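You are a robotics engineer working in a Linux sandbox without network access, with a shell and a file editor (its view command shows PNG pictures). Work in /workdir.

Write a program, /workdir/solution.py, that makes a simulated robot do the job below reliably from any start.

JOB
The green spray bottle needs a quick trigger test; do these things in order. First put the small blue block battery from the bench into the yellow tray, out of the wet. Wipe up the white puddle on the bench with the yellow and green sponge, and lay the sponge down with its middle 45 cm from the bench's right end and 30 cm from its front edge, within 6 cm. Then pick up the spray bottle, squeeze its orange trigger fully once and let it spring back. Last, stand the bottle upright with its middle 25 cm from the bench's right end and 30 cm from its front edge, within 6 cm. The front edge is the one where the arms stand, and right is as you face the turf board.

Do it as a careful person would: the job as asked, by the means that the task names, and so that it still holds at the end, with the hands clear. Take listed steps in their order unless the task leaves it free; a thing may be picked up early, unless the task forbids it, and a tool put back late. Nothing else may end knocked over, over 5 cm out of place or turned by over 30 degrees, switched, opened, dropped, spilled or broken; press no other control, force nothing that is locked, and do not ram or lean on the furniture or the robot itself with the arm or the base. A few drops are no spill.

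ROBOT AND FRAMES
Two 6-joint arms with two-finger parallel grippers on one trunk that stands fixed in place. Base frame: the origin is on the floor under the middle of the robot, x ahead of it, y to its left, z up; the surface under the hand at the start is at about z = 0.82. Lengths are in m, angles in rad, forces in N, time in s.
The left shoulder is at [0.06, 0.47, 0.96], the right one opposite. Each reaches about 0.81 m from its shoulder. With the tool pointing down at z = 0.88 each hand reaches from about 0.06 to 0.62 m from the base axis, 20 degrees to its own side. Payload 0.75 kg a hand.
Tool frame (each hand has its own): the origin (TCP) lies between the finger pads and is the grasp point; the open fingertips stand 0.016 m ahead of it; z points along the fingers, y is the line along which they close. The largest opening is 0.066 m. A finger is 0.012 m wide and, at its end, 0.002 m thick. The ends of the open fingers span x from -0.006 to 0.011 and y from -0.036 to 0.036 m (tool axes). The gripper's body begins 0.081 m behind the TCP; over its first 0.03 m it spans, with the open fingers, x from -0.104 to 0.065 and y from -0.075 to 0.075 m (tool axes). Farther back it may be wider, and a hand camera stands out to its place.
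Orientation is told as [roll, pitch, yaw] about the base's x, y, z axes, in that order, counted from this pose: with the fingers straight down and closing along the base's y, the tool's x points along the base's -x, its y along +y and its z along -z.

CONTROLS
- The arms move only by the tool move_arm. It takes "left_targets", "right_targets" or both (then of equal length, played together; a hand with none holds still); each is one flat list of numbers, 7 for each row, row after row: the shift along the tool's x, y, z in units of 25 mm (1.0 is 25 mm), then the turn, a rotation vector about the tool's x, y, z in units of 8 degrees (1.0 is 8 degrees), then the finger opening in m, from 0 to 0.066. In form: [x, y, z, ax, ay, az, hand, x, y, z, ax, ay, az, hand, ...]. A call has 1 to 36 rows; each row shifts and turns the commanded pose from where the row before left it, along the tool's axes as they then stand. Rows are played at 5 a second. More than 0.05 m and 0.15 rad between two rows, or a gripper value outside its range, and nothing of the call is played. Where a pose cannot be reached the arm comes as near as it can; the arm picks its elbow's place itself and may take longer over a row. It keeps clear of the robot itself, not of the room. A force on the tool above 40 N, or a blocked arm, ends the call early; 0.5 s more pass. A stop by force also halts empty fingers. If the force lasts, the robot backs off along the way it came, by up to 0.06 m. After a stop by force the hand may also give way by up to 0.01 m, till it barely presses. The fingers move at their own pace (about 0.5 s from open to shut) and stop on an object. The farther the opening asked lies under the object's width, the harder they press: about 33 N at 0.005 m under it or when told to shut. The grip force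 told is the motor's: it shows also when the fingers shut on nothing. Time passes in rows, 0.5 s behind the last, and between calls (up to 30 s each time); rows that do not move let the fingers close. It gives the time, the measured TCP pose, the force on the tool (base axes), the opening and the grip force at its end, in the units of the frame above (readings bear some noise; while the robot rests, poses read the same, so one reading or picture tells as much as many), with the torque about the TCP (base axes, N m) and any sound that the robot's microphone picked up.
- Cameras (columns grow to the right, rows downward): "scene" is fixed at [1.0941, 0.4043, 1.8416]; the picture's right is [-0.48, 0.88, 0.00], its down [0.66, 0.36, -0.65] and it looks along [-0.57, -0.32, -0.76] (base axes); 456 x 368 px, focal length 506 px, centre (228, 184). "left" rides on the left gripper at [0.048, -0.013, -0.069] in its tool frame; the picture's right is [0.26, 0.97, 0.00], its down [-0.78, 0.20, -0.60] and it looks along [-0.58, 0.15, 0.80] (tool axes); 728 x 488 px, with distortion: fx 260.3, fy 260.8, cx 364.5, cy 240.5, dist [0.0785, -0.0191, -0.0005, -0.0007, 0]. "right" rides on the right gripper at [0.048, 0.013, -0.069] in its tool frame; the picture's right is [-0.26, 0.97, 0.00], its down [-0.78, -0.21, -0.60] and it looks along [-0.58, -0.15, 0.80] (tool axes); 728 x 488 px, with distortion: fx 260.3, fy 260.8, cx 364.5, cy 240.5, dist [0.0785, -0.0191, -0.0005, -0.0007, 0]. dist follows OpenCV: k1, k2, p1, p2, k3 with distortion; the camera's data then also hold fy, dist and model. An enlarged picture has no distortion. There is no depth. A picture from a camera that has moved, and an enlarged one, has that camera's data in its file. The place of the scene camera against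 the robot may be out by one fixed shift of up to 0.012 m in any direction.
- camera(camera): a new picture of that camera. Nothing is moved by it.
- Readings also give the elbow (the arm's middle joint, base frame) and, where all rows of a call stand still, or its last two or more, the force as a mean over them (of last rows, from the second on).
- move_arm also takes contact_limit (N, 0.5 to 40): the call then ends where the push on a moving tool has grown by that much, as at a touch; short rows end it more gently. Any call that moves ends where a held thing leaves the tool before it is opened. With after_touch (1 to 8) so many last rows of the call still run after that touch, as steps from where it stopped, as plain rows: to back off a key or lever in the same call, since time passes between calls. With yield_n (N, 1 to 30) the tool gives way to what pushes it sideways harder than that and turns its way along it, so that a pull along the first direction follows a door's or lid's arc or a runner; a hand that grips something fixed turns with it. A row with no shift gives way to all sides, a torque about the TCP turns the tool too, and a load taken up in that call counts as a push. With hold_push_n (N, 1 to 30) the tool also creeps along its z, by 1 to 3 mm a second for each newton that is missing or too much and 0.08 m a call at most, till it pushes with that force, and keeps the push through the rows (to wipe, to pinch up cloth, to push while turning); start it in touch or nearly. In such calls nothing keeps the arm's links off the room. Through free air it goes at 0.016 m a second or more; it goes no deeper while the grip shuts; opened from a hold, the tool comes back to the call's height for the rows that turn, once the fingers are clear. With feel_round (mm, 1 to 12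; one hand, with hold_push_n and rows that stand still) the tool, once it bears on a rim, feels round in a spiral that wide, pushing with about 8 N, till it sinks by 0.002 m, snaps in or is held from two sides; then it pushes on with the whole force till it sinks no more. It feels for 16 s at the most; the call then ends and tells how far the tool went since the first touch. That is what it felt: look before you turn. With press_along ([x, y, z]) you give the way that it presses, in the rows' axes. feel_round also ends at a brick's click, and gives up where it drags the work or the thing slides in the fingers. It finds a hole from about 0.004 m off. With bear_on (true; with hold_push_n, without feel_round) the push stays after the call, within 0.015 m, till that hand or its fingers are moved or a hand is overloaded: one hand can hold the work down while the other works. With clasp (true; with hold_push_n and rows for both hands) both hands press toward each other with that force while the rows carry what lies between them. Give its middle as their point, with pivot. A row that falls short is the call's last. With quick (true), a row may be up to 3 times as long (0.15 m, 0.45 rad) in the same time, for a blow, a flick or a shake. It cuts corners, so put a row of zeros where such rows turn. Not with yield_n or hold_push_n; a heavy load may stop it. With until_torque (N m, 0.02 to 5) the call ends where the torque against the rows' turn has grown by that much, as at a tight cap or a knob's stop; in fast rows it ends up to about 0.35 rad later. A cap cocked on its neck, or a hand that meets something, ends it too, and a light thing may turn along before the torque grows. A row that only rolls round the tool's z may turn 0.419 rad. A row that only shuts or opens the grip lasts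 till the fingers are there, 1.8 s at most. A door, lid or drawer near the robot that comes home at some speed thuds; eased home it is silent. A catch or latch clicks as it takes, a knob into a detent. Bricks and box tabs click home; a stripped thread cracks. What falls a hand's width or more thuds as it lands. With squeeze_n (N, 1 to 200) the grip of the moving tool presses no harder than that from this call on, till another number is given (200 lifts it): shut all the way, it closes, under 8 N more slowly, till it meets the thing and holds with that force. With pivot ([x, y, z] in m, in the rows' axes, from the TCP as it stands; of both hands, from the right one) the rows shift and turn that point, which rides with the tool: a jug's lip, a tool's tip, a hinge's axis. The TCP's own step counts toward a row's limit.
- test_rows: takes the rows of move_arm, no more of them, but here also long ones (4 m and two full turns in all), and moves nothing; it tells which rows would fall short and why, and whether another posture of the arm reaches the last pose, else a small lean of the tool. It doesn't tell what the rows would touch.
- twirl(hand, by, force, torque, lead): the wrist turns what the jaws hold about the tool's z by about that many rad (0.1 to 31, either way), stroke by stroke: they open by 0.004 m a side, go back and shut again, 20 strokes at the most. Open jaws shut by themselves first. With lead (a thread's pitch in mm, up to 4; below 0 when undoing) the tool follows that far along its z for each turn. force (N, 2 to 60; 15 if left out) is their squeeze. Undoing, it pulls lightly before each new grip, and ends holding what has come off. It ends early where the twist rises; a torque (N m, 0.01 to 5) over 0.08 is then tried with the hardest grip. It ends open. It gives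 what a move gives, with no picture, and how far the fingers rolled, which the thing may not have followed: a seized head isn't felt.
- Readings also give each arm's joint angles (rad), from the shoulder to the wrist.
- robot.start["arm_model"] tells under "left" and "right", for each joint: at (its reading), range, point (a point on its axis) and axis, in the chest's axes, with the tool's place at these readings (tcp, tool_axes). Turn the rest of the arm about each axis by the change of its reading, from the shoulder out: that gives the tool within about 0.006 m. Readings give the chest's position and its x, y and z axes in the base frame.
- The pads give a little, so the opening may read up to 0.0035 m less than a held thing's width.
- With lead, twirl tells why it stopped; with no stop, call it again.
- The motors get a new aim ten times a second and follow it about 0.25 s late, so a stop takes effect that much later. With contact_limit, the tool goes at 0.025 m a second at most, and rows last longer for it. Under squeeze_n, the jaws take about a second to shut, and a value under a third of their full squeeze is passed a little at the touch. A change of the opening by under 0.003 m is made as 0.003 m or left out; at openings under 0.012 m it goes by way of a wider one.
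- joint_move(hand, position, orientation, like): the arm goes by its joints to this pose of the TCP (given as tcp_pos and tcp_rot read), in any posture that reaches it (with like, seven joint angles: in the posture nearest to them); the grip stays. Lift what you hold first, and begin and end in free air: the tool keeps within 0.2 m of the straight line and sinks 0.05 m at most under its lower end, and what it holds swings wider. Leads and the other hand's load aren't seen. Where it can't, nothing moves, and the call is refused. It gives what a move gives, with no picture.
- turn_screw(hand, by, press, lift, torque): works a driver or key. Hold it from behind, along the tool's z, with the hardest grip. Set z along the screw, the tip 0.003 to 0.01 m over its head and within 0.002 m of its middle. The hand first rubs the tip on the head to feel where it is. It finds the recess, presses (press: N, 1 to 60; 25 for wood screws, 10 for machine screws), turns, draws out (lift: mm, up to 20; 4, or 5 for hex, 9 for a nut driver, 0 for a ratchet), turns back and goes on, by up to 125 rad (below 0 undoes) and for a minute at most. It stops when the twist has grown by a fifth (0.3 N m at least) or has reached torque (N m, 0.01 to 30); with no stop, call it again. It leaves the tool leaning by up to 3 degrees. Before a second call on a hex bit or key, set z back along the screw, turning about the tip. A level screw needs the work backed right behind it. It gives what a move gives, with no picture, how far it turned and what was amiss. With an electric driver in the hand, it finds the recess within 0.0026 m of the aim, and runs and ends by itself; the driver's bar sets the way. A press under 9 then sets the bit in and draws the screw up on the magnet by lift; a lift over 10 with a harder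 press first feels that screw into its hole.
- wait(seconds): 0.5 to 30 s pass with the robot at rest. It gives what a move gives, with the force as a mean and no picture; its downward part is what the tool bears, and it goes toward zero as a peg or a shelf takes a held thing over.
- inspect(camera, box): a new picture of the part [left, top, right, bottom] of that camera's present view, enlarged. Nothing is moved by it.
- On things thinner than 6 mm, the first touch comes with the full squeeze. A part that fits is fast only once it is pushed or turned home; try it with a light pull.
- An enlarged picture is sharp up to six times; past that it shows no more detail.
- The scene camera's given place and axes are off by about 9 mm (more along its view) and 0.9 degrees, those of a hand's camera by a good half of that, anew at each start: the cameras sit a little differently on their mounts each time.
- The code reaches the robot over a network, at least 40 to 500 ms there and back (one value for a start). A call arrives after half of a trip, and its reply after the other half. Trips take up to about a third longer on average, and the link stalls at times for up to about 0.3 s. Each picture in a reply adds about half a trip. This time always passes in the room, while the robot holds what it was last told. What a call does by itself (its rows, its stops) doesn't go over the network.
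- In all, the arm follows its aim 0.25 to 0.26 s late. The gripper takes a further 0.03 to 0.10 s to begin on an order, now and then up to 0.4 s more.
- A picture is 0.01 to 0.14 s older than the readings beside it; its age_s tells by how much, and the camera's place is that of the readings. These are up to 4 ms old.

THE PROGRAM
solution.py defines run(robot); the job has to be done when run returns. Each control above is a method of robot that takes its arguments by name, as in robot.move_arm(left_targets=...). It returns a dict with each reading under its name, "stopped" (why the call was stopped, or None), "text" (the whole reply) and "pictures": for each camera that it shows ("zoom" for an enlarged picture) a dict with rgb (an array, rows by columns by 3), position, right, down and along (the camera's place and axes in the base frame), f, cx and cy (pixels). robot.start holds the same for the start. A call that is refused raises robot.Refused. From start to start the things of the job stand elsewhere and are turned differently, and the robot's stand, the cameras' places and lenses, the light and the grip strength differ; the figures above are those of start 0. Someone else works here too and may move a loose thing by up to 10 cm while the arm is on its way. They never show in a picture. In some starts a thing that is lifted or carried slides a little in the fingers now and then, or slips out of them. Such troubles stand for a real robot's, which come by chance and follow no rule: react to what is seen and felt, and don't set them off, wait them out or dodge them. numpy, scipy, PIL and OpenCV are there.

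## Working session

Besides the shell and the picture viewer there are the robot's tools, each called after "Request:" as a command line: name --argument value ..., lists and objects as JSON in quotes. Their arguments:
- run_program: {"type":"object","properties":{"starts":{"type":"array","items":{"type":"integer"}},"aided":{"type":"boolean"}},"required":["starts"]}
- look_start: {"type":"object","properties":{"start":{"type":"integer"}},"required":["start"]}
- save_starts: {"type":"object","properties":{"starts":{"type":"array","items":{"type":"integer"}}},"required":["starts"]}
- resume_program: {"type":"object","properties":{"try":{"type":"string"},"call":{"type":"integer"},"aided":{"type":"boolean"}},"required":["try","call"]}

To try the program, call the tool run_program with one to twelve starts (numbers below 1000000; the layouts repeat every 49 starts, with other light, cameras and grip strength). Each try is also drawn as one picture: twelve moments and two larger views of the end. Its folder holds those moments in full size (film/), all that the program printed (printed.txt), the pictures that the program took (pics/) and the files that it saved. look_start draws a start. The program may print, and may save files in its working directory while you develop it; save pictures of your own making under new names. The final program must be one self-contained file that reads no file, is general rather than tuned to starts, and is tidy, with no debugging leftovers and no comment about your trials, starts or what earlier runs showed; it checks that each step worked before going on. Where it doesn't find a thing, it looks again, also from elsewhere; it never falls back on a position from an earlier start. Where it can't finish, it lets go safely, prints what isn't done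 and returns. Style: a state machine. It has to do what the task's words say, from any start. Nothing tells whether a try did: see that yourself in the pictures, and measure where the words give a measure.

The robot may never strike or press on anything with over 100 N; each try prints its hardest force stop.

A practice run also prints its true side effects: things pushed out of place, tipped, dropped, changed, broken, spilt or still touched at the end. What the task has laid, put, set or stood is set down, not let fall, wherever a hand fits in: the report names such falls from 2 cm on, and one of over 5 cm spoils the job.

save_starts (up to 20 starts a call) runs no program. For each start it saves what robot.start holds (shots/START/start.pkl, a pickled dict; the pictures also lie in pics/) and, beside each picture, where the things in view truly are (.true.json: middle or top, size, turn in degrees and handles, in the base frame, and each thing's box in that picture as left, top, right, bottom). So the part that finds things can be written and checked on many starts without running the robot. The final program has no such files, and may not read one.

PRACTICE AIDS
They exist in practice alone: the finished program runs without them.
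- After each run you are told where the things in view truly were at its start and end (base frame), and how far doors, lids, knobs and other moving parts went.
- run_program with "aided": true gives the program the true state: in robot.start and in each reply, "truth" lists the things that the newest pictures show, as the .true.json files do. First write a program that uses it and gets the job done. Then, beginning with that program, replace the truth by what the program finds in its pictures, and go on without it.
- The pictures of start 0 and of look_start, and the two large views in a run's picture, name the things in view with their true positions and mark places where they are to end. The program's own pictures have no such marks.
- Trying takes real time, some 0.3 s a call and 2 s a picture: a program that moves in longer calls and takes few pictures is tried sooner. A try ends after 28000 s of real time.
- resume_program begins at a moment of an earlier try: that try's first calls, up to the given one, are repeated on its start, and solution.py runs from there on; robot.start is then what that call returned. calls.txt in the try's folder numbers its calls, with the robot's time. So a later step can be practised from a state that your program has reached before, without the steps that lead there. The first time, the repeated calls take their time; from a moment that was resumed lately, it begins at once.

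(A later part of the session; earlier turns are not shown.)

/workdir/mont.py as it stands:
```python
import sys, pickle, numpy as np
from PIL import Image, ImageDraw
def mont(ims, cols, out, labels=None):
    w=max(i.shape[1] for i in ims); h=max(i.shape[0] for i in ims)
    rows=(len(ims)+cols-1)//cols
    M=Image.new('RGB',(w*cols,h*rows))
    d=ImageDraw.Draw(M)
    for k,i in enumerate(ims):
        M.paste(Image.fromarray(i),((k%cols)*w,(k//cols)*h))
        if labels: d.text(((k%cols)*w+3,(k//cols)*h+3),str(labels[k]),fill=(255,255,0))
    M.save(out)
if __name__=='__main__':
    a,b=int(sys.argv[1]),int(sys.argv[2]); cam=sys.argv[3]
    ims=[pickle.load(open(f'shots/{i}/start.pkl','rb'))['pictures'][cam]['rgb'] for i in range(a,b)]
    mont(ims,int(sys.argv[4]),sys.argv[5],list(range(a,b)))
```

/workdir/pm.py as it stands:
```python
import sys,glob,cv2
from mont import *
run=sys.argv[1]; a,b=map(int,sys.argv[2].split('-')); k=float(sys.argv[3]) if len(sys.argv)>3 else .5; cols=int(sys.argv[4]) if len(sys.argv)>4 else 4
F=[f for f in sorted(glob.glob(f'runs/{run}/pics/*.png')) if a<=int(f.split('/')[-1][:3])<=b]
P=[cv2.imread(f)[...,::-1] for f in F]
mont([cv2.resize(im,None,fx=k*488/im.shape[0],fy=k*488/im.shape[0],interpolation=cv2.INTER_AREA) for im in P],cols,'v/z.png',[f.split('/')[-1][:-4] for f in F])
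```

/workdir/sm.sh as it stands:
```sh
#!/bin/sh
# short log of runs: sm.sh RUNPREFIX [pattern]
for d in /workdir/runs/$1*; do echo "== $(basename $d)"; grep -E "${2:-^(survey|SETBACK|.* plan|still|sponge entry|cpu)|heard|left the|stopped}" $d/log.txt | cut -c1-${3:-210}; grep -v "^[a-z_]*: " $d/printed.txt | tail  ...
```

Request:
run_program --starts '[295,297,274,277,281,285,287,293,255,265,253,289]'

```text
start 295: the program ran to its end; ended at 290 s after 181 calls; force stops 0; side effects: none; picture: runs/043_start295/film.png
truly, at the start (base frame, m): block battery middle [0.57, 0.2, 0.828], turned 7.0 degrees; samples tray middle [0.521, 0.311, 0.84], turned 174.0 degrees; sponge middle [0.284, 0.145, 0.836]; bench top top [0.615, 0.37, 0.82], turned -90.0 degrees; small spray bottle trigger middle [0.432, -0.28, 1.0], turned to -0.0 degrees (shut 0.0, open 20.0); small spray bottle middle [0.455, -0.259, 0.932], turned 43.0 degrees; barbed end stop middle [0.479, 0.286, 0.831], turned 164.0 degrees; barbed tee middle [0.496, 0.337, 0.831], turned 174.0 degrees; barbed joiner middle [0.548, 0.276, 0.831], turned -178.0 degrees; barbed elbow middle [0.561, 0.33, 0.831], turned 174.0 degrees; pipe offcut middle [0.38, 0.45, 0.828], turned -90.0 degrees; catch cup middle [0.695, 0.14, 0.868], turned -90.0 degrees; filter head middle [0.7, -0.13, 0.917], turned -90.0 degrees; sprinkler cap with the brown nozzle middle [0.705, -0.035, 0.946], turned -90.0 degrees; catch cup middle [0.705, 0.24, 0.868], turned -90.0 degrees; sprinkler riser with the brown nozzle middle [0.705, -0.035, 0.9], slid to -0.0 (shut 0.0, open 0.08)
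truly, at the end (base frame, m): block battery middle [0.537, 0.311, 0.831], turned -81.0 degrees; samples tray middle [0.524, 0.31, 0.84], turned 174.0 degrees; sponge middle [0.537, 0.05, 0.836]; bench top top [0.615, 0.37, 0.82], turned -90.0 degrees; small spray bottle trigger middle [0.49, -0.187, 1.0], turned to -0.0 degrees (shut 0.0, open 20.0); small spray bottle middle [0.517, -0.171, 0.932], turned 30.0 degrees; barbed tee middle [0.498, 0.336, 0.831], turned 174.0 degrees; barbed end stop middle [0.482, 0.285, 0.831], turned 164.0 degrees; barbed joiner middle [0.55, 0.276, 0.831], turned -178.0 degrees; barbed elbow middle [0.564, 0.329, 0.831], turned 174.0 degrees
truly, parts that move: small spray bottle trigger turns from 0 (shut) to 20 (open) degrees: -0 at the start, -0 to 20 on the way, -0 at the end; sprinkler riser with the brown nozzle slides from 0 (shut) to 80 (open) mm: -0 at the start, -0 to -0 on the way, -0 at the end; sprinkler riser with the green nozzle slides from 0 (shut) to 45 (open) mm: -0 at the start, -0 to -0 on the way, -0 at the end

start 297: the program ran to its end; ended at 319 s after 174 calls; force stops 0; side effects: none; picture: runs/043_start297/film.png
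truly, at the start (base frame, m): block battery middle [0.649, 0.143, 0.828], turned 160.0 degrees; samples tray middle [0.583, 0.437, 0.84], turned 77.0 degrees; sponge middle [0.355, 0.33, 0.836]; bench top top [0.615, 0.47, 0.82], turned -90.0 degrees; small spray bottle trigger middle [0.328, -0.122, 1.0], turned to -0.0 degrees (shut 0.0, open 20.0); small spray bottle middle [0.326, -0.153, 0.932], turned -94.0 degrees; barbed joiner middle [0.545, 0.415, 0.831], turned 85.0 degrees; barbed elbow middle [0.597, 0.395, 0.831], turned 77.0 degrees; filter head middle [0.712, -0.03, 0.917], turned -90.0 degrees; sprinkler cap with the brown nozzle middle [0.717, 0.065, 0.946], turned -90.0 degrees; sprinkler cap with the green nozzle middle [0.722, 0.135, 0.911], turned -90.0 degrees
truly, at the end (base frame, m): block battery middle [0.586, 0.427, 0.831], turned -87.0 degrees; samples tray middle [0.585, 0.436, 0.84], turned 77.0 degrees; sponge middle [0.541, 0.145, 0.836]; bench top top [0.615, 0.47, 0.82], turned -90.0 degrees; small spray bottle trigger middle [0.553, -0.042, 1.0], turned to -0.0 degrees (shut 0.0, open 20.0); small spray bottle middle [0.531, -0.063, 0.932], turned -135.0 degrees; pipe offcut middle [0.392, 0.55, 0.828], turned -90.0 degrees; barbed joiner middle [0.547, 0.414, 0.831], turned 85.0 degrees; barbed end stop middle [0.565, 0.481, 0.831], turned 67.0 degrees; barbed elbow middle [0.599, 0.394, 0.831], turned 77.0 degrees
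truly, parts that move: small spray bottle trigger turns from 0 (shut) to 20 (open) degrees: -0 at the start, -0 to 20 on the way, -0 at the end; sprinkler riser with the green nozzle slides from 0 (shut) to 45 (open) mm: -0 at the start, -0 to -0 on the way, -0 at the end; sprinkler riser with the brown nozzle slides from 0 (shut) to 80 (open) mm: -0 at the start, -0 to -0 on the way, -0 at the end; blue tap lever turns from 0 (shut) to 90 (open) degrees: 0 at the start, 0 to 0 on the way, 0 at the end

start 274: the program ran to its end; ended at 390 s after 233 calls; force stops 0; side effects: none; picture: runs/043_start274/film.png
truly, at the start (base frame, m): block battery middle [0.548, -0.049, 0.828], turned -39.0 degrees; samples tray middle [0.541, 0.364, 0.84], turned -74.0 degrees; sponge middle [0.465, 0.142, 0.836]; bench top top [0.615, 0.37, 0.82], turned -90.0 degrees; small spray bottle trigger middle [0.414, -0.151, 1.0], turned to -0.0 degrees (shut 0.0, open 20.0); small spray bottle middle [0.421, -0.121, 0.932], turned 76.0 degrees; barbed tee middle [0.526, 0.331, 0.831], turned -74.0 degrees; barbed elbow middle [0.509, 0.394, 0.831], turned -75.0 degrees; barbed end stop middle [0.58, 0.334, 0.831], turned -84.0 degrees; pipe offcut middle [0.405, 0.45, 0.828], turned -90.0 degrees; barbed joiner middle [0.564, 0.401, 0.831], turned -66.0 degrees; filter head middle [0.725, -0.13, 0.917], turned -90.0 degrees; catch cup middle [0.72, 0.14, 0.868], turned -90.0 degrees; sprinkler cap with the brown nozzle middle [0.73, -0.035, 0.946], turned -90.0 degrees; sprinkler cap with the green nozzle middle [0.735, 0.035, 0.911], turned -90.0 degrees; sprinkler riser with the brown nozzle middle [0.73, -0.035, 0.9], slid to -0.0 (shut 0.0,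 open 0.08)
truly, at the end (base frame, m): block battery middle [0.546, 0.372, 0.831], turned 61.0 degrees; samples tray middle [0.542, 0.364, 0.84], turned -75.0 degrees; sponge middle [0.535, 0.047, 0.836]; bench top top [0.615, 0.37, 0.82], turned -90.0 degrees; small spray bottle trigger middle [0.484, -0.187, 1.0], turned to -0.0 degrees (shut 0.0, open 20.0); small spray bottle middle [0.511, -0.172, 0.932], turned 30.0 degrees; pipe offcut middle [0.405, 0.45, 0.828], turned -90.0 degrees; barbed elbow middle [0.51, 0.394, 0.831], turned -75.0 degrees; barbed tee middle [0.527, 0.33, 0.831], turned -75.0 degrees; barbed joiner middle [0.565, 0.402, 0.831], turned -64.0 degrees; barbed end stop middle [0.581, 0.333, 0.831], turned -86.0 degrees
truly, parts that move: small spray bottle trigger turns from 0 (shut) to 20 (open) degrees: -0 at the start, -0 to 20 on the way, -0 at the end; sprinkler riser with the brown nozzle slides from 0 (shut) to 80 (open) mm: -0 at the start, -0 to -0 on the way, -0 at the end; sprinkler riser with the green nozzle slides from 0 (shut) to 45 (open) mm: -0 at the start, -0 to -0 on the way, -0 at the end
hand_on: the right arm has no free way
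hand_on: the right arm has no free way

start 277: the program ran to its end; ended at 309 s after 172 calls; force stops 0; side effects: none; picture: runs/043_start277/film.png
truly, at the start (base frame, m): block battery middle [0.634, 0.074, 0.828], turned -23.0 degrees; samples tray middle [0.51, 0.339, 0.84], turned -2.0 degrees; sponge middle [0.281, 0.115, 0.836]; bench top top [0.615, 0.37, 0.82], turned -90.0 degrees; small spray bottle trigger middle [0.441, -0.26, 1.0], turned to -0.0 degrees (shut 0.0, open 20.0); small spray bottle middle [0.453, -0.232, 0.932], turned 67.0 degrees; measuring jug middle [0.36, 0.685, 0.892], turned -90.0 degrees; insulating tape middle [0.545, 0.685, 0.829], turned -90.0 degrees; cross screwdriver middle [0.545, 0.87, 0.835], turned -86.0 degrees; pipe offcut middle [0.403, 0.45, 0.828], turned -90.0 degrees; station module middle [0.656, 0.73, 0.837], turned -93.0 degrees; filter head middle [0.723, -0.13, 0.917], turned -90.0 degrees; station module middle [0.668, 0.794, 0.837], turned -76.0 degrees; station module middle [0.653, 0.86, 0.837], turned -96.0 degrees; sprinkler cap with the brown nozzle middle [0.728, -0.035, 0.946], turned -90.0 degrees; sprinkler riser with the brown nozzle middle [0.728, -0.035, 0.9], slid to -0.0 (shut 0.0, open 0.08)
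truly, at the end (base frame, m): block battery middle [0.509, 0.342, 0.831], turned -1.0 degrees; samples tray middle [0.516, 0.338, 0.84], turned -2.0 degrees; sponge middle [0.551, 0.052, 0.836]; bench top top [0.615, 0.37, 0.82], turned -90.0 degrees; small spray bottle trigger middle [0.486, -0.183, 1.0], turned to -0.0 degrees (shut 0.0, open 20.0); small spray bottle middle [0.513, -0.168, 0.932], turned 29.0 degrees; pipe offcut middle [0.403, 0.45, 0.828], turned -90.0 degrees; barbed joiner middle [0.485, 0.371, 0.831], turned 7.0 degrees; barbed elbow middle [0.475, 0.316, 0.831], turned -1.0 degrees; barbed tee middle [0.541, 0.314, 0.831], turned -2.0 degrees; barbed end stop middle [0.554, 0.366, 0.831], turned -12.0 degrees
truly, parts that move: small spray bottle trigger turns from 0 (shut) to 20 (open) degrees: -0 at the start, -0 to 20 on the way, -0 at the end; sprinkler riser with the brown nozzle slides from 0 (shut) to 80 (open) mm: -0 at the start, -0 to -0 on the way, -0 at the end; sprinkler riser with the green nozzle slides from 0 (shut) to 45 (open) mm: -0 at the start, -0 to -0 on the way, -0 at the end

start 281: the program ran to its end; ended at 316 s after 172 calls; force stops 0; side effects: none; picture: runs/043_start281/film.png
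truly, at the start (base frame, m): block battery middle [0.51, 0.029, 0.828], turned -37.0 degrees; samples tray middle [0.436, 0.256, 0.84], turned 11.0 degrees; sponge middle [0.254, 0.217, 0.836]; small spray bottle trigger middle [0.297, -0.246, 1.0], turned to -0.0 degrees (shut 0.0, open 20.0); small spray bottle middle [0.315, -0.27, 0.932], turned -53.0 degrees; barbed elbow middle [0.403, 0.226, 0.831], turned 11.0 degrees; barbed joiner middle [0.4, 0.282, 0.831], turned 19.0 degrees; barbed tee middle [0.468, 0.239, 0.831], turned 11.0 degrees; barbed end stop middle [0.469, 0.292, 0.831], turned 1.0 degrees; filter head middle [0.662, -0.13, 0.917], turned -90.0 degrees; sprinkler cap with the brown nozzle middle [0.667, -0.035, 0.946], turned -90.0 degrees; pipe offcut middle [0.342, 0.45, 0.828], turned -90.0 degrees; sprinkler riser with the brown nozzle middle [0.667, -0.035, 0.9], slid to -0.0 (shut 0.0, open 0.08); catch cup middle [0.657, 0.14, 0.868], turned -90.0 degrees; filter bowl middle [0.662, -0.13, 0.861], turned -90.0 degrees; tall pop-up sprinkler middle [0.667, -0.035, 0.88], turned -90.0 degrees
truly, at the end (base frame, m): block battery middle [0.428, 0.254, 0.831], turned 25.0 degrees; samples tray middle [0.438, 0.255, 0.84], turned 11.0 degrees; sponge middle [0.492, 0.051, 0.836]; bench top top [0.565, 0.37, 0.82], turned -90.0 degrees; small spray bottle trigger middle [0.519, -0.143, 1.0], turned to -0.0 degrees (shut 0.0, open 20.0); small spray bottle middle [0.492, -0.158, 0.932], turned -151.0 degrees; pipe offcut middle [0.342, 0.45, 0.828], turned -90.0 degrees; barbed joiner middle [0.402, 0.281, 0.831], turned 19.0 degrees; barbed elbow middle [0.405, 0.226, 0.831], turned 11.0 degrees; barbed end stop middle [0.471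, 0.292, 0.831], turned 1.0 degrees; barbed tee middle [0.47, 0.238, 0.831], turned 11.0 degrees
truly, parts that move: small spray bottle trigger turns from 0 (shut) to 20 (open) degrees: -0 at the start, -0 to 20 on the way, -0 at the end; sprinkler riser with the brown nozzle slides from 0 (shut) to 80 (open) mm: -0 at the start, -0 to -0 on the way, -0 at the end; sprinkler riser with the green nozzle slides from 0 (shut) to 45 (open) mm: -0 at the start, -0 to -0 on the way, -0 at the end; drip line bleed lever turns from 0 (shut) to 90 (open) degrees: 0 at the start, 0 to 0 on the way, 0 at the end; red mains valve lever turns from 0 (shut) to 90 (open) degrees: -0 at the start, -0 to -0 on the way, -0 at the end

start 285: the program ran to its end; ended at 304 s after 166 calls; force stops 0; side effects: none; picture: runs/043_start285/film.png
truly, at the start (base frame, m): block battery middle [0.63, 0.123, 0.828], turned -41.0 degrees; samples tray middle [0.565, 0.366, 0.84], turned 76.0 degrees; sponge middle [0.435, 0.182, 0.836]; bench top top [0.615, 0.42, 0.82], turned -90.0 degrees; small spray bottle trigger middle [0.322, -0.113, 1.0], turned to -0.0 degrees (shut 0.0, open 20.0); small spray bottle middle [0.293, -0.103, 0.932], turned 160.0 degrees; barbed joiner middle [0.527, 0.344, 0.831], turned 84.0 degrees; barbed elbow middle [0.578, 0.324, 0.831], turned 76.0 degrees; barbed end stop middle [0.546, 0.411, 0.831], turned 66.0 degrees; pipe offcut middle [0.412, 0.5, 0.828], turned -90.0 degrees; barbed tee middle [0.594, 0.388, 0.831], turned 76.0 degrees; catch cup middle [0.727, 0.19, 0.868], turned -90.0 degrees; catch cup middle [0.737, 0.29, 0.868], turned -90.0 degrees; sprinkler cap with the green nozzle middle [0.742, 0.085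, 0.911], turned -90.0 degrees; sprinkler riser with the green nozzle middle [0.742, 0.085, 0.882], slid to -0.0 (shut 0.0, open 0.045); sprinkler cap with the brown nozzle middle [0.737, 0.015, 0.946], turned -90.0 degrees
truly, at the end (base frame, m): block battery middle [0.564, 0.357, 0.831], turned 91.0 degrees; samples tray middle [0.565, 0.371, 0.84], turned 76.0 degrees; sponge middle [0.542, 0.099, 0.836]; bench top top [0.615, 0.42, 0.82], turned -90.0 degrees; small spray bottle trigger middle [0.577, -0.091, 1.0], turned to -0.0 degrees (shut 0.0, open 20.0); small spray bottle middle [0.55, -0.106, 0.932], turned -151.0 degrees; pipe offcut middle [0.412, 0.5, 0.828], turned -90.0 degrees; barbed joiner middle [0.527, 0.347, 0.831], turned 84.0 degrees; barbed end stop middle [0.546, 0.414, 0.831], turned 66.0 degrees; barbed elbow middle [0.579, 0.326, 0.831], turned 76.0 degrees; barbed tee middle [0.594, 0.389, 0.831], turned 76.0 degrees
truly, parts that move: small spray bottle trigger turns from 0 (shut) to 20 (open) degrees: -0 at the start, -0 to 20 on the way, -0 at the end; sprinkler riser with the green nozzle slides from 0 (shut) to 45 (open) mm: -0 at the start, -0 to -0 on the way, -0 at the end; sprinkler riser with the brown nozzle slides from 0 (shut) to 80 (open) mm: -0 at the start, -0 to -0 on the way, -0 at the end; blue tap lever turns from 0 (shut) to 90 (open) degrees: 0 at the start, 0 to 0 on the way, 0 at the end; drip line bleed lever turns from 0 (shut) to 90 (open) degrees: 0 at the start, 0 to 0 on the way, 0 at the end

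start 287: the program ran to its end; ended at 480 s after 254 calls; force stops 0; side effects: sponge was laid on the spill, not wiped over it; picture: runs/043_start287/film.png
truly, at the start (base frame, m): block battery middle [0.537, -0.038, 0.828], turned -6.0 degrees; samples tray middle [0.485, 0.157, 0.84], turned 106.0 degrees; sponge middle [0.321, 0.133, 0.836]; bench top top [0.565, 0.32, 0.82], turned -90.0 degrees; small spray bottle trigger middle [0.392, -0.209, 1.0], turned to -0.0 degrees (shut 0.0, open 20.0); small spray bottle middle [0.394, -0.178, 0.932], turned 87.0 degrees; barbed joiner middle [0.462, 0.12, 0.831], turned 114.0 degrees; barbed end stop middle [0.446, 0.187, 0.831], turned 96.0 degrees; barbed elbow middle [0.517, 0.127, 0.831], turned 105.0 degrees; barbed tee middle [0.5, 0.19, 0.831], turned 106.0 degrees; pipe offcut middle [0.346, 0.4, 0.828], turned -90.0 degrees; catch cup middle [0.661, 0.09, 0.868], turned -90.0 degrees; sprinkler cap with the green nozzle middle [0.676, -0.015, 0.911], turned -90.0 degrees; sprinkler cap with the brown nozzle middle [0.671, -0.085, 0.946], turned -90.0 degrees; sprinkler riser with the green nozzle middle [0.676, -0.015, 0.882], slid to -0.0 (shut 0.0, open 0.045); sprinkler riser with the brown nozzle middle [0.671, -0.085, 0.9], slid to -0.0 (shut 0.0, open 0.08)
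truly, at the end (base frame, m): block battery middle [0.316, -0.032, 0.828], turned 28.0 degrees; samples tray middle [0.485, 0.157, 0.84], turned 106.0 degrees; sponge middle [0.321, 0.133, 0.836]; bench top top [0.565, 0.32, 0.82], turned -90.0 degrees; small spray bottle trigger middle [0.392, -0.209, 1.0], turned to -0.0 degrees (shut 0.0, open 20.0); small spray bottle middle [0.394, -0.178, 0.932], turned 87.0 degrees; barbed end stop middle [0.446, 0.187, 0.831], turned 96.0 degrees; barbed tee middle [0.5, 0.19, 0.831], turned 106.0 degrees; barbed joiner middle [0.462, 0.12, 0.831], turned 114.0 degrees
truly, parts that move: small spray bottle trigger turns from 0 (shut) to 20 (open) degrees: -0 at the start, -0 to -0 on the way, -0 at the end; sprinkler riser with the green nozzle slides from 0 (shut) to 45 (open) mm: -0 at the start, -0 to -0 on the way, -0 at the end; sprinkler riser with the brown nozzle slides from 0 (shut) to 80 (open) mm: -0 at the start, -0 to -0 on the way, -0 at the end; station one bleed lever turns from 0 (shut) to 90 (open) degrees: 0 at the start, 0 to 0 on the way, 0 at the end; station one diaphragm stem slides from 0 (shut) to 6 (open) mm: -0 at the start, -0 to -0 on the way, -0 at the end; drip line bleed lever turns from 0 (shut) to 90 (open) degrees: 0 at the start, 0 to 0 on the way, 0 at the end; drip line diaphragm stem slides from 0 (shut) to 6 (open) mm: -0 at the start, -0 to -0 on the way, -0 at the end
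pick_battery: the battery is not in sight
pick_battery: the battery is not in sight
pick_battery: the battery is not in sight
pick_battery: the battery is not in sight
pick_battery: the battery is not in sight
pick_battery: the battery is not in sight
pick_battery: the battery is not in sight
pick_battery: the battery is not in sight
pick_battery: the battery is not in sight
not done: put the battery into the tray
not done: wipe up the puddle
not done: lay the sponge in its place
not done: squeeze the trigger
not done: stand the bottle in its place

start 293: the program ran to its end; ended at 367 s after 208 calls; force stops 0; side effects: none; picture: runs/043_start293/film.png
truly, at the start (base frame, m): block battery middle [0.622, 0.226, 0.828], turned -6.0 degrees; samples tray middle [0.518, 0.398, 0.84], turned -141.0 degrees; sponge middle [0.322, 0.229, 0.836]; bench top top [0.615, 0.42, 0.82], turned -90.0 degrees; small spray bottle trigger middle [0.427, -0.131, 1.0], turned to -0.0 degrees (shut 0.0, open 20.0); small spray bottle middle [0.431, -0.101, 0.932], turned 82.0 degrees; barbed end stop middle [0.506, 0.351, 0.831], turned -151.0 degrees; barbed tee middle [0.482, 0.398, 0.831], turned -141.0 degrees; pipe offcut middle [0.4, 0.5, 0.828], turned -90.0 degrees; barbed joiner middle [0.561, 0.392, 0.831], turned -133.0 degrees; barbed elbow middle [0.533, 0.439, 0.831], turned -141.0 degrees; catch cup middle [0.715, 0.19, 0.868], turned -90.0 degrees; catch cup middle [0.725, 0.29, 0.868], turned -90.0 degrees
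truly, at the end (base frame, m): block battery middle [0.528, 0.407, 0.831], turned 39.0 degrees; samples tray middle [0.519, 0.397, 0.84], turned -141.0 degrees; sponge middle [0.546, 0.101, 0.836]; bench top top [0.615, 0.42, 0.82], turned -90.0 degrees; small spray bottle middle [0.522, -0.128, 0.932], turned 28.0 degrees; pipe offcut middle [0.4, 0.5, 0.828], turned -90.0 degrees; barbed tee middle [0.483, 0.398, 0.831], turned -141.0 degrees; barbed end stop middle [0.507, 0.35, 0.831], turned -151.0 degrees; barbed elbow middle [0.535, 0.439, 0.831], turned -141.0 degrees; barbed joiner middle [0.563, 0.391, 0.831], turned -133.0 degrees; measuring jug middle [0.36, 0.735, 0.892], turned -90.0 degrees
truly, parts that move: small spray bottle trigger turns from 0 (shut) to 20 (open) degrees: -0 at the start, -0 to 20 on the way, -0 at the end; sprinkler riser with the green nozzle slides from 0 (shut) to 45 (open) mm: -0 at the start, -0 to -0 on the way, -0 at the end; sprinkler riser with the brown nozzle slides from 0 (shut) to 80 (open) mm: -0 at the start, -0 to -0 on the way, -0 at the end; drip line bleed lever turns from 0 (shut) to 90 (open) degrees: 0 at the start, 0 to 0 on the way, 0 at the end
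pick_sponge: the sponge has left the fingers

start 255: the program ran to its end; ended at 350 s after 181 calls; force stops 0; side effects: none; picture: runs/043_start255/film.png
truly, at the start (base frame, m): block battery middle [0.577, -0.03, 0.828], turned 111.0 degrees; samples tray middle [0.59, 0.343, 0.84], turned 81.0 degrees; sponge middle [0.438, 0.277, 0.836]; bench top top [0.615, 0.37, 0.82], turned -90.0 degrees; small spray bottle trigger middle [0.386, -0.262, 1.0], turned to -0.0 degrees (shut 0.0, open 20.0); small spray bottle middle [0.417, -0.262, 0.932], turned 0.0 degrees; barbed joiner middle [0.554, 0.319, 0.831], turned 89.0 degrees; barbed elbow middle [0.606, 0.302, 0.831], turned 81.0 degrees; pipe offcut middle [0.418, 0.45, 0.828], turned -90.0 degrees; barbed end stop middle [0.567, 0.386, 0.831], turned 71.0 degrees; barbed tee middle [0.617, 0.367, 0.831], turned 81.0 degrees; filter head middle [0.738, -0.13, 0.917], turned -90.0 degrees; catch cup middle [0.733, 0.14, 0.868], turned -90.0 degrees; sprinkler cap with the green nozzle middle [0.748, 0.035, 0.911], turned -90.0 degrees; sprinkler cap with the brown nozzle middle [0.743, -0.035, 0.946], turned -90.0 degrees
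truly, at the end (base frame, m): block battery middle [0.595, 0.334, 0.831], turned -83.0 degrees; samples tray middle [0.593, 0.342, 0.84], turned 81.0 degrees; sponge middle [0.548, 0.059, 0.836]; bench top top [0.615, 0.37, 0.82], turned -90.0 degrees; small spray bottle middle [0.515, -0.169, 0.932], turned 31.0 degrees; pipe offcut middle [0.418, 0.45, 0.828], turned -90.0 degrees; barbed joiner middle [0.557, 0.318, 0.831], turned 89.0 degrees; barbed end stop middle [0.57, 0.385, 0.831], turned 71.0 degrees
truly, parts that move: small spray bottle trigger turns from 0 (shut) to 20 (open) degrees: -0 at the start, -0 to 20 on the way, -0 at the end; sprinkler riser with the brown nozzle slides from 0 (shut) to 80 (open) mm: -0 at the start, -0 to -0 on the way, -0 at the end; sprinkler riser with the green nozzle slides from 0 (shut) to 45 (open) mm: -0 at the start, -0 to -0 on the way, -0 at the end; station one bleed lever turns from 0 (shut) to 90 (open) degrees: 0 at the start, 0 to 0 on the way, 0 at the end; drip line bleed lever turns from 0 (shut) to 90 (open) degrees: 0 at the start, 0 to 0 on the way, 0 at the end; blue tap lever turns from 0 (shut) to 90 (open) degrees: 0 at the start, 0 to 0 on the way, 0 at the end

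start 265: the program ran to its end; ended at 418 s after 196 calls; force stops 0; side effects: none; picture: runs/043_start265/film.png
truly, at the start (base frame, m): block battery middle [0.582, -0.057, 0.828], turned 158.0 degrees; samples tray middle [0.58, 0.247, 0.84], turned -3.0 degrees; sponge middle [0.444, 0.091, 0.836]; bench top top [0.615, 0.27, 0.82], turned -90.0 degrees; small spray bottle trigger middle [0.273, -0.305, 1.0], turned to -0.0 degrees (shut 0.0, open 20.0); small spray bottle middle [0.278, -0.274, 0.932], turned 81.0 degrees; barbed elbow middle [0.541, 0.226, 0.831], turned -3.0 degrees; pipe offcut middle [0.419, 0.35, 0.828], turned -90.0 degrees; barbed joiner middle [0.552, 0.28, 0.831], turned 5.0 degrees; barbed tee middle [0.607, 0.223, 0.831], turned -3.0 degrees; barbed end stop middle [0.62, 0.274, 0.831], turned -13.0 degrees; catch cup middle [0.734, 0.04, 0.868], turned -90.0 degrees; catch cup middle [0.741, 0.14, 0.868], turned -90.0 degrees
truly, at the end (base frame, m): block battery middle [0.577, 0.241, 0.831], turned -92.0 degrees; samples tray middle [0.582, 0.246, 0.84], turned -3.0 degrees; sponge middle [0.523, -0.034, 0.836]; bench top top [0.615, 0.27, 0.82], turned -90.0 degrees; small spray bottle trigger middle [0.57, -0.233, 1.0], turned to -0.0 degrees (shut 0.0, open 20.0); small spray bottle middle [0.544, -0.249, 0.932], turned -149.0 degrees; measuring jug middle [0.36, 0.585, 0.892], turned -90.0 degrees; pipe offcut middle [0.419, 0.35, 0.828], turned -90.0 degrees; barbed joiner middle [0.553, 0.279, 0.831], turned 5.0 degrees; barbed elbow middle [0.543, 0.225, 0.831], turned -3.0 degrees; insulating tape middle [0.545, 0.585, 0.829], turned -90.0 degrees
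truly, parts that move: small spray bottle trigger turns from 0 (shut) to 20 (open) degrees: -0 at the start, -0 to 20 on the way, -0 at the end; sprinkler riser with the brown nozzle slides from 0 (shut) to 80 (open) mm: -0 at the start, -0 to -0 on the way, -0 at the end; sprinkler riser with the green nozzle slides from 0 (shut) to 45 (open) mm: -0 at the start, -0 to -0 on the way, -0 at the end; drip line bleed lever turns from 0 (shut) to 90 (open) degrees: 0 at the start, 0 to 0 on the way, 0 at the end; blue tap lever turns from 0 (shut) to 90 (open) degrees: 0 at the start, 0 to 0 on the way, 0 at the end
pick_battery: the battery is not in sight

start 253: the program ran to its end; ended at 246 s after 148 calls; force stops 0; side effects: none; picture: runs/043_start253/film.png
truly, at the start (base frame, m): block battery middle [0.454, 0.185, 0.828], turned -30.0 degrees; samples tray middle [0.437, 0.318, 0.84], turned -175.0 degrees; sponge middle [0.339, 0.115, 0.836]; bench top top [0.565, 0.37, 0.82], turned -90.0 degrees; small spray bottle trigger middle [0.286, -0.261, 1.0], turned to -0.0 degrees (shut 0.0, open 20.0); small spray bottle middle [0.258, -0.25, 0.932], turned 159.0 degrees; barbed end stop middle [0.401, 0.285, 0.831], turned 175.0 degrees; barbed tee middle [0.407, 0.338, 0.831], turned -175.0 degrees; barbed joiner middle [0.47, 0.289, 0.831], turned -167.0 degrees; barbed elbow middle [0.473, 0.344, 0.831], turned -175.0 degrees; pipe offcut middle [0.362, 0.45, 0.828], turned -90.0 degrees; sprinkler cap with the brown nozzle middle [0.687, -0.035, 0.946], turned -90.0 degrees
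truly, at the end (base frame, m): block battery middle [0.447, 0.322, 0.831], turned 35.0 degrees; samples tray middle [0.439, 0.317, 0.84], turned -175.0 degrees; sponge middle [0.492, 0.05, 0.836]; bench top top [0.565, 0.37, 0.82], turned -90.0 degrees; small spray bottle trigger middle [0.521, -0.132, 1.0], turned to -0.0 degrees (shut 0.0, open 20.0); small spray bottle middle [0.498, -0.153, 0.932], turned -138.0 degrees; pipe offcut middle [0.362, 0.45, 0.828], turned -90.0 degrees; barbed tee middle [0.409, 0.338, 0.831], turned -171.0 degrees; barbed end stop middle [0.403, 0.284, 0.831], turned 175.0 degrees; barbed elbow middle [0.474, 0.344, 0.831], turned -175.0 degrees; barbed joiner middle [0.472, 0.288, 0.831], turned -167.0 degrees
truly, parts that move: small spray bottle trigger turns from 0 (shut) to 20 (open) degrees: -0 at the start, -0 to 20 on the way, -0 at the end; sprinkler riser with the brown nozzle slides from 0 (shut) to 80 (open) mm: -0 at the start, -0 to -0 on the way, -0 at the end; sprinkler riser with the green nozzle slides from 0 (shut) to 45 (open) mm: -0 at the start, -0 to -0 on the way, -0 at the end

start 289: the program ran to its end; ended at 234 s after 152 calls; force stops 0; side effects: none; picture: runs/043_start289/film.png
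truly, at the start (base frame, m): block battery middle [0.565, 0.111, 0.828], turned -42.0 degrees; samples tray middle [0.547, 0.285, 0.84], turned 82.0 degrees; sponge middle [0.399, 0.221, 0.836]; bench top top [0.565, 0.37, 0.82], turned -90.0 degrees; small spray bottle trigger middle [0.239, -0.221, 1.0], turned to -0.0 degrees (shut 0.0, open 20.0); small spray bottle middle [0.268, -0.23, 0.932], turned -18.0 degrees; measuring jug middle [0.31, 0.685, 0.892], turned -90.0 degrees; insulating tape middle [0.495, 0.685, 0.829], turned -90.0 degrees; cross screwdriver middle [0.495, 0.87, 0.835], turned -86.0 degrees; pipe offcut middle [0.366, 0.45, 0.828], turned -90.0 degrees; station module middle [0.606, 0.73, 0.837], turned -93.0 degrees; station module middle [0.618, 0.794, 0.837], turned -76.0 degrees; station module middle [0.603, 0.86, 0.837], turned -96.0 degrees; filter head middle [0.686, -0.13, 0.917], turned -90.0 degrees; station module middle [0.613, 0.925, 0.837], turned -82.0 degrees; sprinkler cap with the brown nozzle middle [0.691, -0.035, 0.946], turned -90.0 degrees
truly, at the end (base frame, m): block battery middle [0.553, 0.277, 0.831], turned -68.0 degrees; samples tray middle [0.55, 0.284, 0.84], turned 82.0 degrees; sponge middle [0.487, 0.052, 0.836]; bench top top [0.565, 0.37, 0.82], turned -90.0 degrees; small spray bottle trigger middle [0.517, -0.141, 1.0], turned to -0.0 degrees (shut 0.0, open 20.0); small spray bottle middle [0.491, -0.157, 0.932], turned -150.0 degrees; pipe offcut middle [0.366, 0.45, 0.828], turned -90.0 degrees; measuring jug middle [0.31, 0.685, 0.892], turned -90.0 degrees; barbed end stop middle [0.525, 0.327, 0.831], turned 72.0 degrees; barbed joiner middle [0.514, 0.259, 0.831], turned 90.0 degrees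; barbed tee middle [0.576, 0.309, 0.831], turned 85.0 degrees; barbed elbow middle [0.567, 0.244, 0.831], turned 82.0 degrees
truly, parts that move: small spray bottle trigger turns from 0 (shut) to 20 (open) degrees: -0 at the start, -0 to 20 on the way, -0 at the end; sprinkler riser with the brown nozzle slides from 0 (shut) to 80 (open) mm: -0 at the start, -0 to -0 on the way, -0 at the end; sprinkler riser with the green nozzle slides from 0 (shut) to 45 (open) mm: -0 at the start, -0 to -0 on the way, -0 at the end; drip line bleed lever turns from 0 (shut) to 90 (open) degrees: 0 at the start, 0 to 0 on the way, 0 at the end; blue tap lever turns from 0 (shut) to 90 (open) degrees: 0 at the start, 0 to 0 on the way, 0 at the end; drip line diaphragm stem slides from 0 (shut) to 6 (open) mm: -0 at the start, -0 to -0 on the way, -0 at the end; red mains valve lever turns from 0 (shut) to 90 (open) degrees: -0 at the start, -0 to -0 on the way, -0 at the end
```

```bash
cd /workdir && ./sm.sh 043 '^(tray plan|battery plan|SETBACK)' 150 | head -90; echo; grep -v "^  #" runs/043_start287/log.txt | head -40 | cut -c1-260; grep -n "" runs/043_start287/log.txt | sed -n 20,80p | cut -c1-170; ls runs/043_start287/pics | grep png | head -40 | tr '\n' ' '
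```

```text
== 043_start253
battery plan left stow_battery 18.9 az180 ln10
tray plan 10.4 [0.012 0.003 0.027] az-59 ln12
== 043_start255
battery plan right hand_on 154.7 az-0 ln45
battery plan left stow_battery 19.4 az180 ln25
tray plan 16.5 [-0.008 -0.001  0.027] az-76 ln24
== 043_start265
battery plan right hand_on 170.8 az-8 ln40
SETBACK pick_battery the battery is not in sight
battery plan right hand_on 143.0 az-0 ln25
battery plan left stow_battery 32.0 az180 ln25
tray plan 9.5 [-0.007 -0.003  0.027] az-0 ln24
== 043_start274
battery plan right hand_on 197.4 az24 ln40
SETBACK hand_on the right arm has no free way
battery plan right hand_on 161.1 az-0 ln45
SETBACK hand_on the right arm has no free way
battery plan left stow_battery 180.3 az24 ln50
tray plan 50.4 [ 0.01  -0.006  0.027] az-135 ln40
== 043_start277
battery plan left hand_on 179.7 az-90 ln45
battery plan left stow_battery 25.4 az180 ln25
tray plan 16.0 [-0.006  0.003  0.024] az-89 ln25
== 043_start281
battery plan left hand_on 140.3 az-90 ln30
battery plan left stow_battery 26.7 az180 ln20
tray plan 9.0 [-0.006 -0.001  0.025] az-75 ln20
== 043_start285
battery plan left hand_on 164.5 az-90 ln40
battery plan left stow_battery 15.7 az180 ln25
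tray plan 10.3 [-0.009 -0.002  0.024] az-75 ln24
== 043_start287
battery plan right hand_on 197.5 az-90 ln50
battery plan left stow_battery 20.5 az180 ln20
SETBACK pick_battery the battery is not in sight
battery plan left stow_battery 48.9 az180 ln20
SETBACK pick_battery the battery is not in sight
battery plan left stow_battery 57.5 az-172 ln30
SETBACK pick_battery the battery is not in sight
battery plan left stow_battery 19.8 az8 ln15
SETBACK pick_battery the battery is not in sight
battery plan right hand_on 148.8 az-98 ln25
SETBACK pick_battery the battery is not in sight
battery plan left stow_battery 29.8 az-16 ln25
SETBACK pick_battery the battery is not in sight
battery plan right hand_on 149.6 az-90 ln15
SETBACK pick_battery the battery is not in sight
battery plan left stow_battery 41.8 az-172 ln30
SETBACK pick_battery the battery is not in sight
battery plan left stow_battery 27.5 az-0 ln25
SETBACK pick_battery the battery is not in sight
not done: put the battery into the tray
not done: wipe up the puddle
not done: lay the sponge in its place
not done: squeeze the trigger
not done: stand the bottle in its place
== 043_start289
battery plan left stow_battery 119.9 az-24 ln40
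tray plan 36.9 [-0.009 -0.     0.028] az-58 ln30
== 043_start293
battery plan left hand_on 149.5 az-90 ln35
battery plan left stow_battery 10.5 az180 ln15
tray plan 9.8 [0.012 0.002 0.024] az-90 ln13
SETBACK pick_sponge the sponge has left the fingers
== 043_start295
battery plan left hand_on 206.4 az-66 ln30
battery plan left stow_battery 9.0 az-0 ln15
tray plan 11.1 [0.012 0.003 0.027] az15 ln14
== 043_start297
battery plan left hand_on 149.6 az-90 ln40
battery plan left stow_battery 21.8 az180 ln25
tray plan 15.5 [-0.007  0.     0.024] az-75 ln23

survey {'battery': [0.543, -0.042, 86.234], 'tray': [0.49, 0.155, 105.229], 'sponge': [0.325, 0.133, 37.667], 'bottle': [0.397, -0.174, -93.436]} [9.4, 33.8, 22.3, 20.9, 0.0, 0.0] 0.194 -0.454 (755, [0.333, -0.052]) [[0.0048, 3.0, -1.4, -3.5, True], [0.0029, 1
   locate options [(True, 11.5, [-0.0, 4.0]), (False, 11.5, [-1.0, 4.0])]
locate tray [0.49 0.16] moved [-0.5  4.2] 0.956 score 11.5 err [ 2.4 -1.   2.6] [ 2.3 -3.4 -1.6]
battery plan right hand_on 197.5 az-90 ln50
   locate options [(True, 8.1, [4.0, -9.0]), (False, 7.8, [4.0, -9.0])]
locate battery [ 0.547 -0.051] moved [ 4.4 -8.8] -4.1 score 8.1 err [-2.7  1.   0.3] [ 3.6 -1.3 -3.5]
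   locate options [(True, 8.8, [-1.0, 3.0]), (False, 9.0, [-1.0, 3.0])]
locate battery [ 0.546 -0.048] moved [-0.9  3.4] 0.009 score 8.8 err [-2.7  1.   0.7] [ 3.6 -2.  -3.5]
in hand battery 0.733 [ 0.2 -1.9 -2.2] [-0.5  1.9  0.3]
in hand battery 0.978 [-0.093 -0.073  0.192] [-0.172 -0.106 -0.116]
   locate options [(True, 7.0, [9.0, -2.0]), (False, 7.3, [9.0, -2.0])]
locate battery [ 0.423 -0.002] moved [ 8.6 -1.6] 2.3 score 7.0 err [-2.7  1.   1.4] [ 4.2 -2.2 -3.5]
battery plan left stow_battery 20.5 az180 ln20
   locate options [(True, 9.9, [-13.0, 9.0]), (False, 9.9, [-14.0, 10.0])]
locate battery [0.409 0.008] moved [-13.4   9.5] 1.4 score 9.9 err [ 2.4 -1.   1.9] [ 1.6 -3.8 -1.6]
SETBACK pick_battery the battery is not in sight
survey {'tray': [0.49, 0.155, 104.932], 'sponge': [0.324, 0.133, 37.291], 'bottle': [0.395, -0.173, -93.412]} [23.7, 13.9, 27.5, 0.0, 0.0] 0.194 -0.454 (755, [0.333, -0.052]) [[0.0039, 2.6, -1.3, -3.5, True], [0.0033, 2.0, -3.6, -1.7, True]]
tumbled [ 0.317 -0.044  0.837] [ 0.275 -0.074  0.876] [0.1   0.887 0.451] 0.207
battery plan left stow_battery 48.9 az180 ln20
SETBACK pick_battery the battery is not in sight
survey {'tray': [0.491, 0.156, 104.697], 'sponge': [0.324, 0.133, 37.095], 'bottle': [0.395, -0.173, -93.733]} [23.7, 14.3, 30.2, 0.0, 0.0] 0.194 -0.454 (755, [0.333, -0.052]) [[0.005, 2.6, -1.2, -3.7, True], [0.004, 2.1, -3.7, -1.9, True]]
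tumbled [ 0.318 -0.044  0.837] [ 0.274 -0.074  0.879] [0.091 0.889 0.448] 0.212
battery plan left stow_battery 57.5 az-172 ln30
SETBACK pick_battery the battery is not in sight
survey {'tray': [0.491, 0.156, 104.525], 'sponge': [0.325, 0.133, 37.054], 'bottle': [0.394, -0.173, -93.751]} [24.0, 14.2, 29.3, 0.0, 0.0] 0.194 -0.454 (755, [0.333, -0.052]) [[0.0049, 2.6, -1.3, -3.6, True], [0.0043, 2.1, -3.6, -2.1, True]]
tumbled [ 0.318 -0.044  0.836] [ 0.275 -0.077  0.878] [-0.328  0.045  0.944] 0.199
battery plan left stow_battery 19.8 az8 ln15
SETBACK pick_battery the battery is not in sight
survey {'tray': [0.491, 0.155, 104.721], 'sponge': [0.324, 0.133, 37.009], 'bottle': [0.394, -0.173, -93.764]} [24.0, 14.1, 28.9, 0.0, 0.0] 0.194 -0.454 (755, [0.333, -0.052]) [[0.0049, 2.5, -1.3, -3.6, True], [0.0043, 2.1, -3.5, -2.0, True]]
tumbled [ 0.317 -0.044  0.837] [ 0.277 -0.071  0.877] [ 0.167 -0.69  -0.704] 0.209
battery plan right hand_on 148.8 az-98 ln25
SETBACK pick_battery the battery is not in sight
survey {'tray': [0.491, 0.155, 104.634], 'sponge': [0.325, 0.133, 37.031], 'bottle': [0.394, -0.173, -93.786]} [23.8, 14.3, 29.4, 0.0, 0.0] 0.194 -0.454 (755, [0.333, -0.052]) [[0.0048, 2.6, -1.3, -3.7, True], [0.0042, 2.1, -3.6, -2.1, True]]
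tumbled [ 0.318 -0.045  0.836] [ 0.274 -0.075  0.878] [ 0.024 -0.025  0.999] 0.21
battery plan left stow_battery 29.8 az-16 ln25
SETBACK pick_battery the battery is not in sight
survey {'tray': [0.491, 0.156, 104.674], 'sponge': [0.325, 0.133, 37.079], 'bottle': [0.394, -0.173, -93.793]} [24.0, 14.1, 29.1, 0.0, 0.0] 0.194 -0.454 (755, [0.333, -0.052]) [[0.0048, 2.6, -1.3, -3.6, True], [0.0045, 2.1, -3.5, -2.0, True]]
tumbled [ 0.317 -0.044  0.836] [ 0.274 -0.075  0.878] [0.083 0.837 0.541] 0.215
battery plan right hand_on 149.6 az-90 ln15
SETBACK pick_battery the battery is not in sight
20:battery plan right hand_on 197.5 az-90 ln50
21:  #17 29.4 l 11  [0.2688, 0.3997, 1.1134] F [5.6, -3.3, 0.7] w 0.066 0.1 
22:  #18 36.3 r 22  [0.4821, -0.0399, 0.909] F [-12.5, -17.9, 1.9] w 0.066 0.0 
23:  #19 camera {'camera': 'right'}
24:   locate options [(True, 8.1, [4.0, -9.0]), (False, 7.8, [4.0, -9.0])]
25:locate battery [ 0.547 -0.051] moved [ 4.4 -8.8] -4.1 score 8.1 err [-2.7  1.   0.3] [ 3.6 -1.3 -3.5]
26:  #20 39.1 r 9  [0.5308, -0.0465, 0.873] F [-15.2, -21.5, 4.0] w 0.066 0.1 
27:  #21 camera {'camera': 'right'}
28:   locate options [(True, 8.8, [-1.0, 3.0]), (False, 9.0, [-1.0, 3.0])]
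29:locate battery [ 0.546 -0.048] moved [-0.9  3.4] 0.009 score 8.8 err [-2.7  1.   0.7] [ 3.6 -2.  -3.5]
30:  #22 41.9 r 9  [0.5431, -0.0465, 0.8444] F [-16.5, -20.1, 3.6] w 0.066 0.1 
31:  #23 43.1 r 3  [0.5427, -0.0472, 0.8426] F [3.5, 5.9, 4.1] w 0.066 0.0 
32:  #24 44.4 r 3  [0.5411, -0.0476, 0.8391] F [-1.9, -3.3, 3.9] w 0.066 0.3 
33:  #25 45.9 r 3  [0.541, -0.0477, 0.8386] F [0.7, 2.2, 3.8] w 0.047 30.0 
34:  #26 47.7 r 6  [0.5409, -0.0471, 0.8568] F [-1.2, -2.5, -9.9] w 0.047 30.2 
35:  #27 camera {'camera': 'right'}
36:in hand battery 0.733 [ 0.2 -1.9 -2.2] [-0.5  1.9  0.3]
37:  #28 50.7 r 10  [0.4091, -0.0038, 0.8454] F [8.6, 18.5, -8.6] w 0.047 29.9 
38:  #29 camera {'camera': 'right'}
39:in hand battery 0.978 [-0.093 -0.073  0.192] [-0.172 -0.106 -0.116]
40:  #30 52.2 r 3  [0.4112, -0.0033, 0.8532] F [7.7, 15.6, -9.6] w 0.047 29.2 
41:  #31 53.9 r 5  [0.4108, -0.0038, 0.8442] F [0.6, 4.4, 4.2] w 0.047 30.1 
42:  #32 55.3 r 4  [0.4105, -0.0035, 0.8383] F [-4.1, -5.8, 7.5] w 0.047 29.3 
43:  #33 57.0 r 5  [0.4119, -0.0023, 0.8385] F [-5.6, -9.3, 11.9] w 0.047 29.2 
44:  #34 57.8 r 1  [0.4117, -0.0023, 0.8382] F [-3.7, -9.8, 6.7] w 0.047 29.7 
45:  #35 59.2 r 3  [0.408, 0.0009, 0.8382] F [-3.2, -5.4, 5.7] w 0.066 0.0 
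46:  #36 61.0 r 6  [0.4079, 0.0006, 0.8818] F [-0.4, -1.1, -9.8] w 0.066 0.1 
47:  #37 63.3 r 8  [0.3678, -0.0235, 0.9311] F [9.2, 15.5, -5.7] w 0.066 0.0 
48:  #38 camera {'camera': 'right'}
49:   locate options [(True, 7.0, [9.0, -2.0]), (False, 7.3, [9.0, -2.0])]
50:locate battery [ 0.423 -0.002] moved [ 8.6 -1.6] 2.3 score 7.0 err [-2.7  1.   1.4] [ 4.2 -2.2 -3.5]
51:battery plan left stow_battery 20.5 az180 ln20
52:  #39 68.9 r 16  [0.2727, -0.399, 1.1127] F [0.7, 1.6, -9.2] w 0.066 0.1 
53:  #40 72.5 l 15  [0.4062, 0.024, 0.9357] F [-11.7, 15.6, -1.4] w 0.05 0.1 
54:  #41 camera {'camera': 'left'}
55:   locate options [(True, 9.9, [-13.0, 9.0]), (False, 9.9, [-14.0, 10.0])]
56:locate battery [0.409 0.008] moved [-13.4   9.5] 1.4 score 9.9 err [ 2.4 -1.   1.9] [ 1.6 -3.8 -1.6]
57:  #42 75.3 l 9  [0.4039, 0.0124, 0.8758] F [2.9, -1.7, 6.4] w 0.05 0.0 
58:  #43 camera {'camera': 'left'}
59:SETBACK pick_battery the battery is not in sight
60:  #44 77.0 l 3  [0.4036, 0.0126, 0.8742] F [-2.0, 3.2, 3.7] w 0.066 0.0 
61:  #45 79.0 l 7  [0.3994, 0.0185, 0.9208] F [-0.4, -0.8, -9.2] w 0.066 0.1 
62:  #46 82.7 l 15  [0.2685, 0.3992, 1.1126] F [2.3, -1.8, -7.9] w 0.066 0.1 
63:  #47 84.3 r 5  [0.2564, -0.3365, 1.0964] F [-8.6, -7.4, -10.6] w 0.066 0.0 
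64:  #48 camera {'camera': 'right'}
65:  #49 88.0 r 11  [0.5, -0.2164, 1.052] F [-23.3, -13.0, -12.4] w 0.066 0.0 
66:  #50 camera {'camera': 'right'}
67:  #51 91.7 r 11  [0.3261, -0.1235, 1.0863] F [5.4, 7.3, 8.0] w 0.066 0.0 
68:  #52 camera {'camera': 'right'}
69:  #53 95.1 r 10  [0.2766, -0.3994, 1.1177] F [10.6, 3.8, 8.0] w 0.066 0.2 
70:  #54 97.1 l 7  [0.25, 0.2101, 1.1088] F [-7.1, 9.3, -9.2] w 0.066 0.2 
71:  #55 camera {'camera': 'left'}
72:  #56 99.9 l 7  [0.4357, 0.2816, 1.0924] F [-13.7, 5.6, -7.2] w 0.066 0.0 
73:  #57 camera {'camera': 'left'}
74:survey {'tray': [0.49, 0.155, 104.932], 'sponge': [0.324, 0.133, 37.291], 'bottle': [0.395, -0.173, -93.412]} [23.7, 13.9, 27.5, 0.0, 0.0] 0.194 -0.454 (755, [0.333, -
75:  #58 102.5 l 8  [0.2702, 0.4, 1.1157] F [9.8, -4.1, 7.4] w 0.066 0.0 
76:  #59 106.2 r 15  [0.298, -0.0155, 0.9309] F [-11.6, -22.0, -5.0] w 0.066 0.1 
77:  #60 camera {'camera': 'right'}
78:  #61 109.9 r 14  [0.3085, -0.0839, 0.907] F [6.3, 12.9, -2.0] w 0.066 0.0 
79:  #62 camera {'camera': 'right'}
80:  #63 112.4 r 8  [0.2914, -0.1057, 0.9216] F [-4.3, -6.4, -7.0] w 0.066 0.1 
000_left.png 000_right.png 000_scene.png 006_right.png 009_right.png 011_right.png 015_left.png 017_left.png 020_left.png 025_right.png 027_right.png 035_right.png 037_right.png 048_right.png 052_left.png 055_left.png 061_right.png 064_right.png 066_right.png 070_left.png 072_left.png 076_right.png 079_right.png 081_right.png 085_left.png 091_right.png 094_right.png 096_right.png 100_left.png 102_left.png 106_right.png 108_right.png 110_right.png 114_left.png 120_right.png 122_right.png 124_right.png 128_left.png 130_left.png 134_right.png 
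```

```bash
cd /workdir && python3 pm.py 043_start287 48-85 0.6 4
```

```text
(no output)
```

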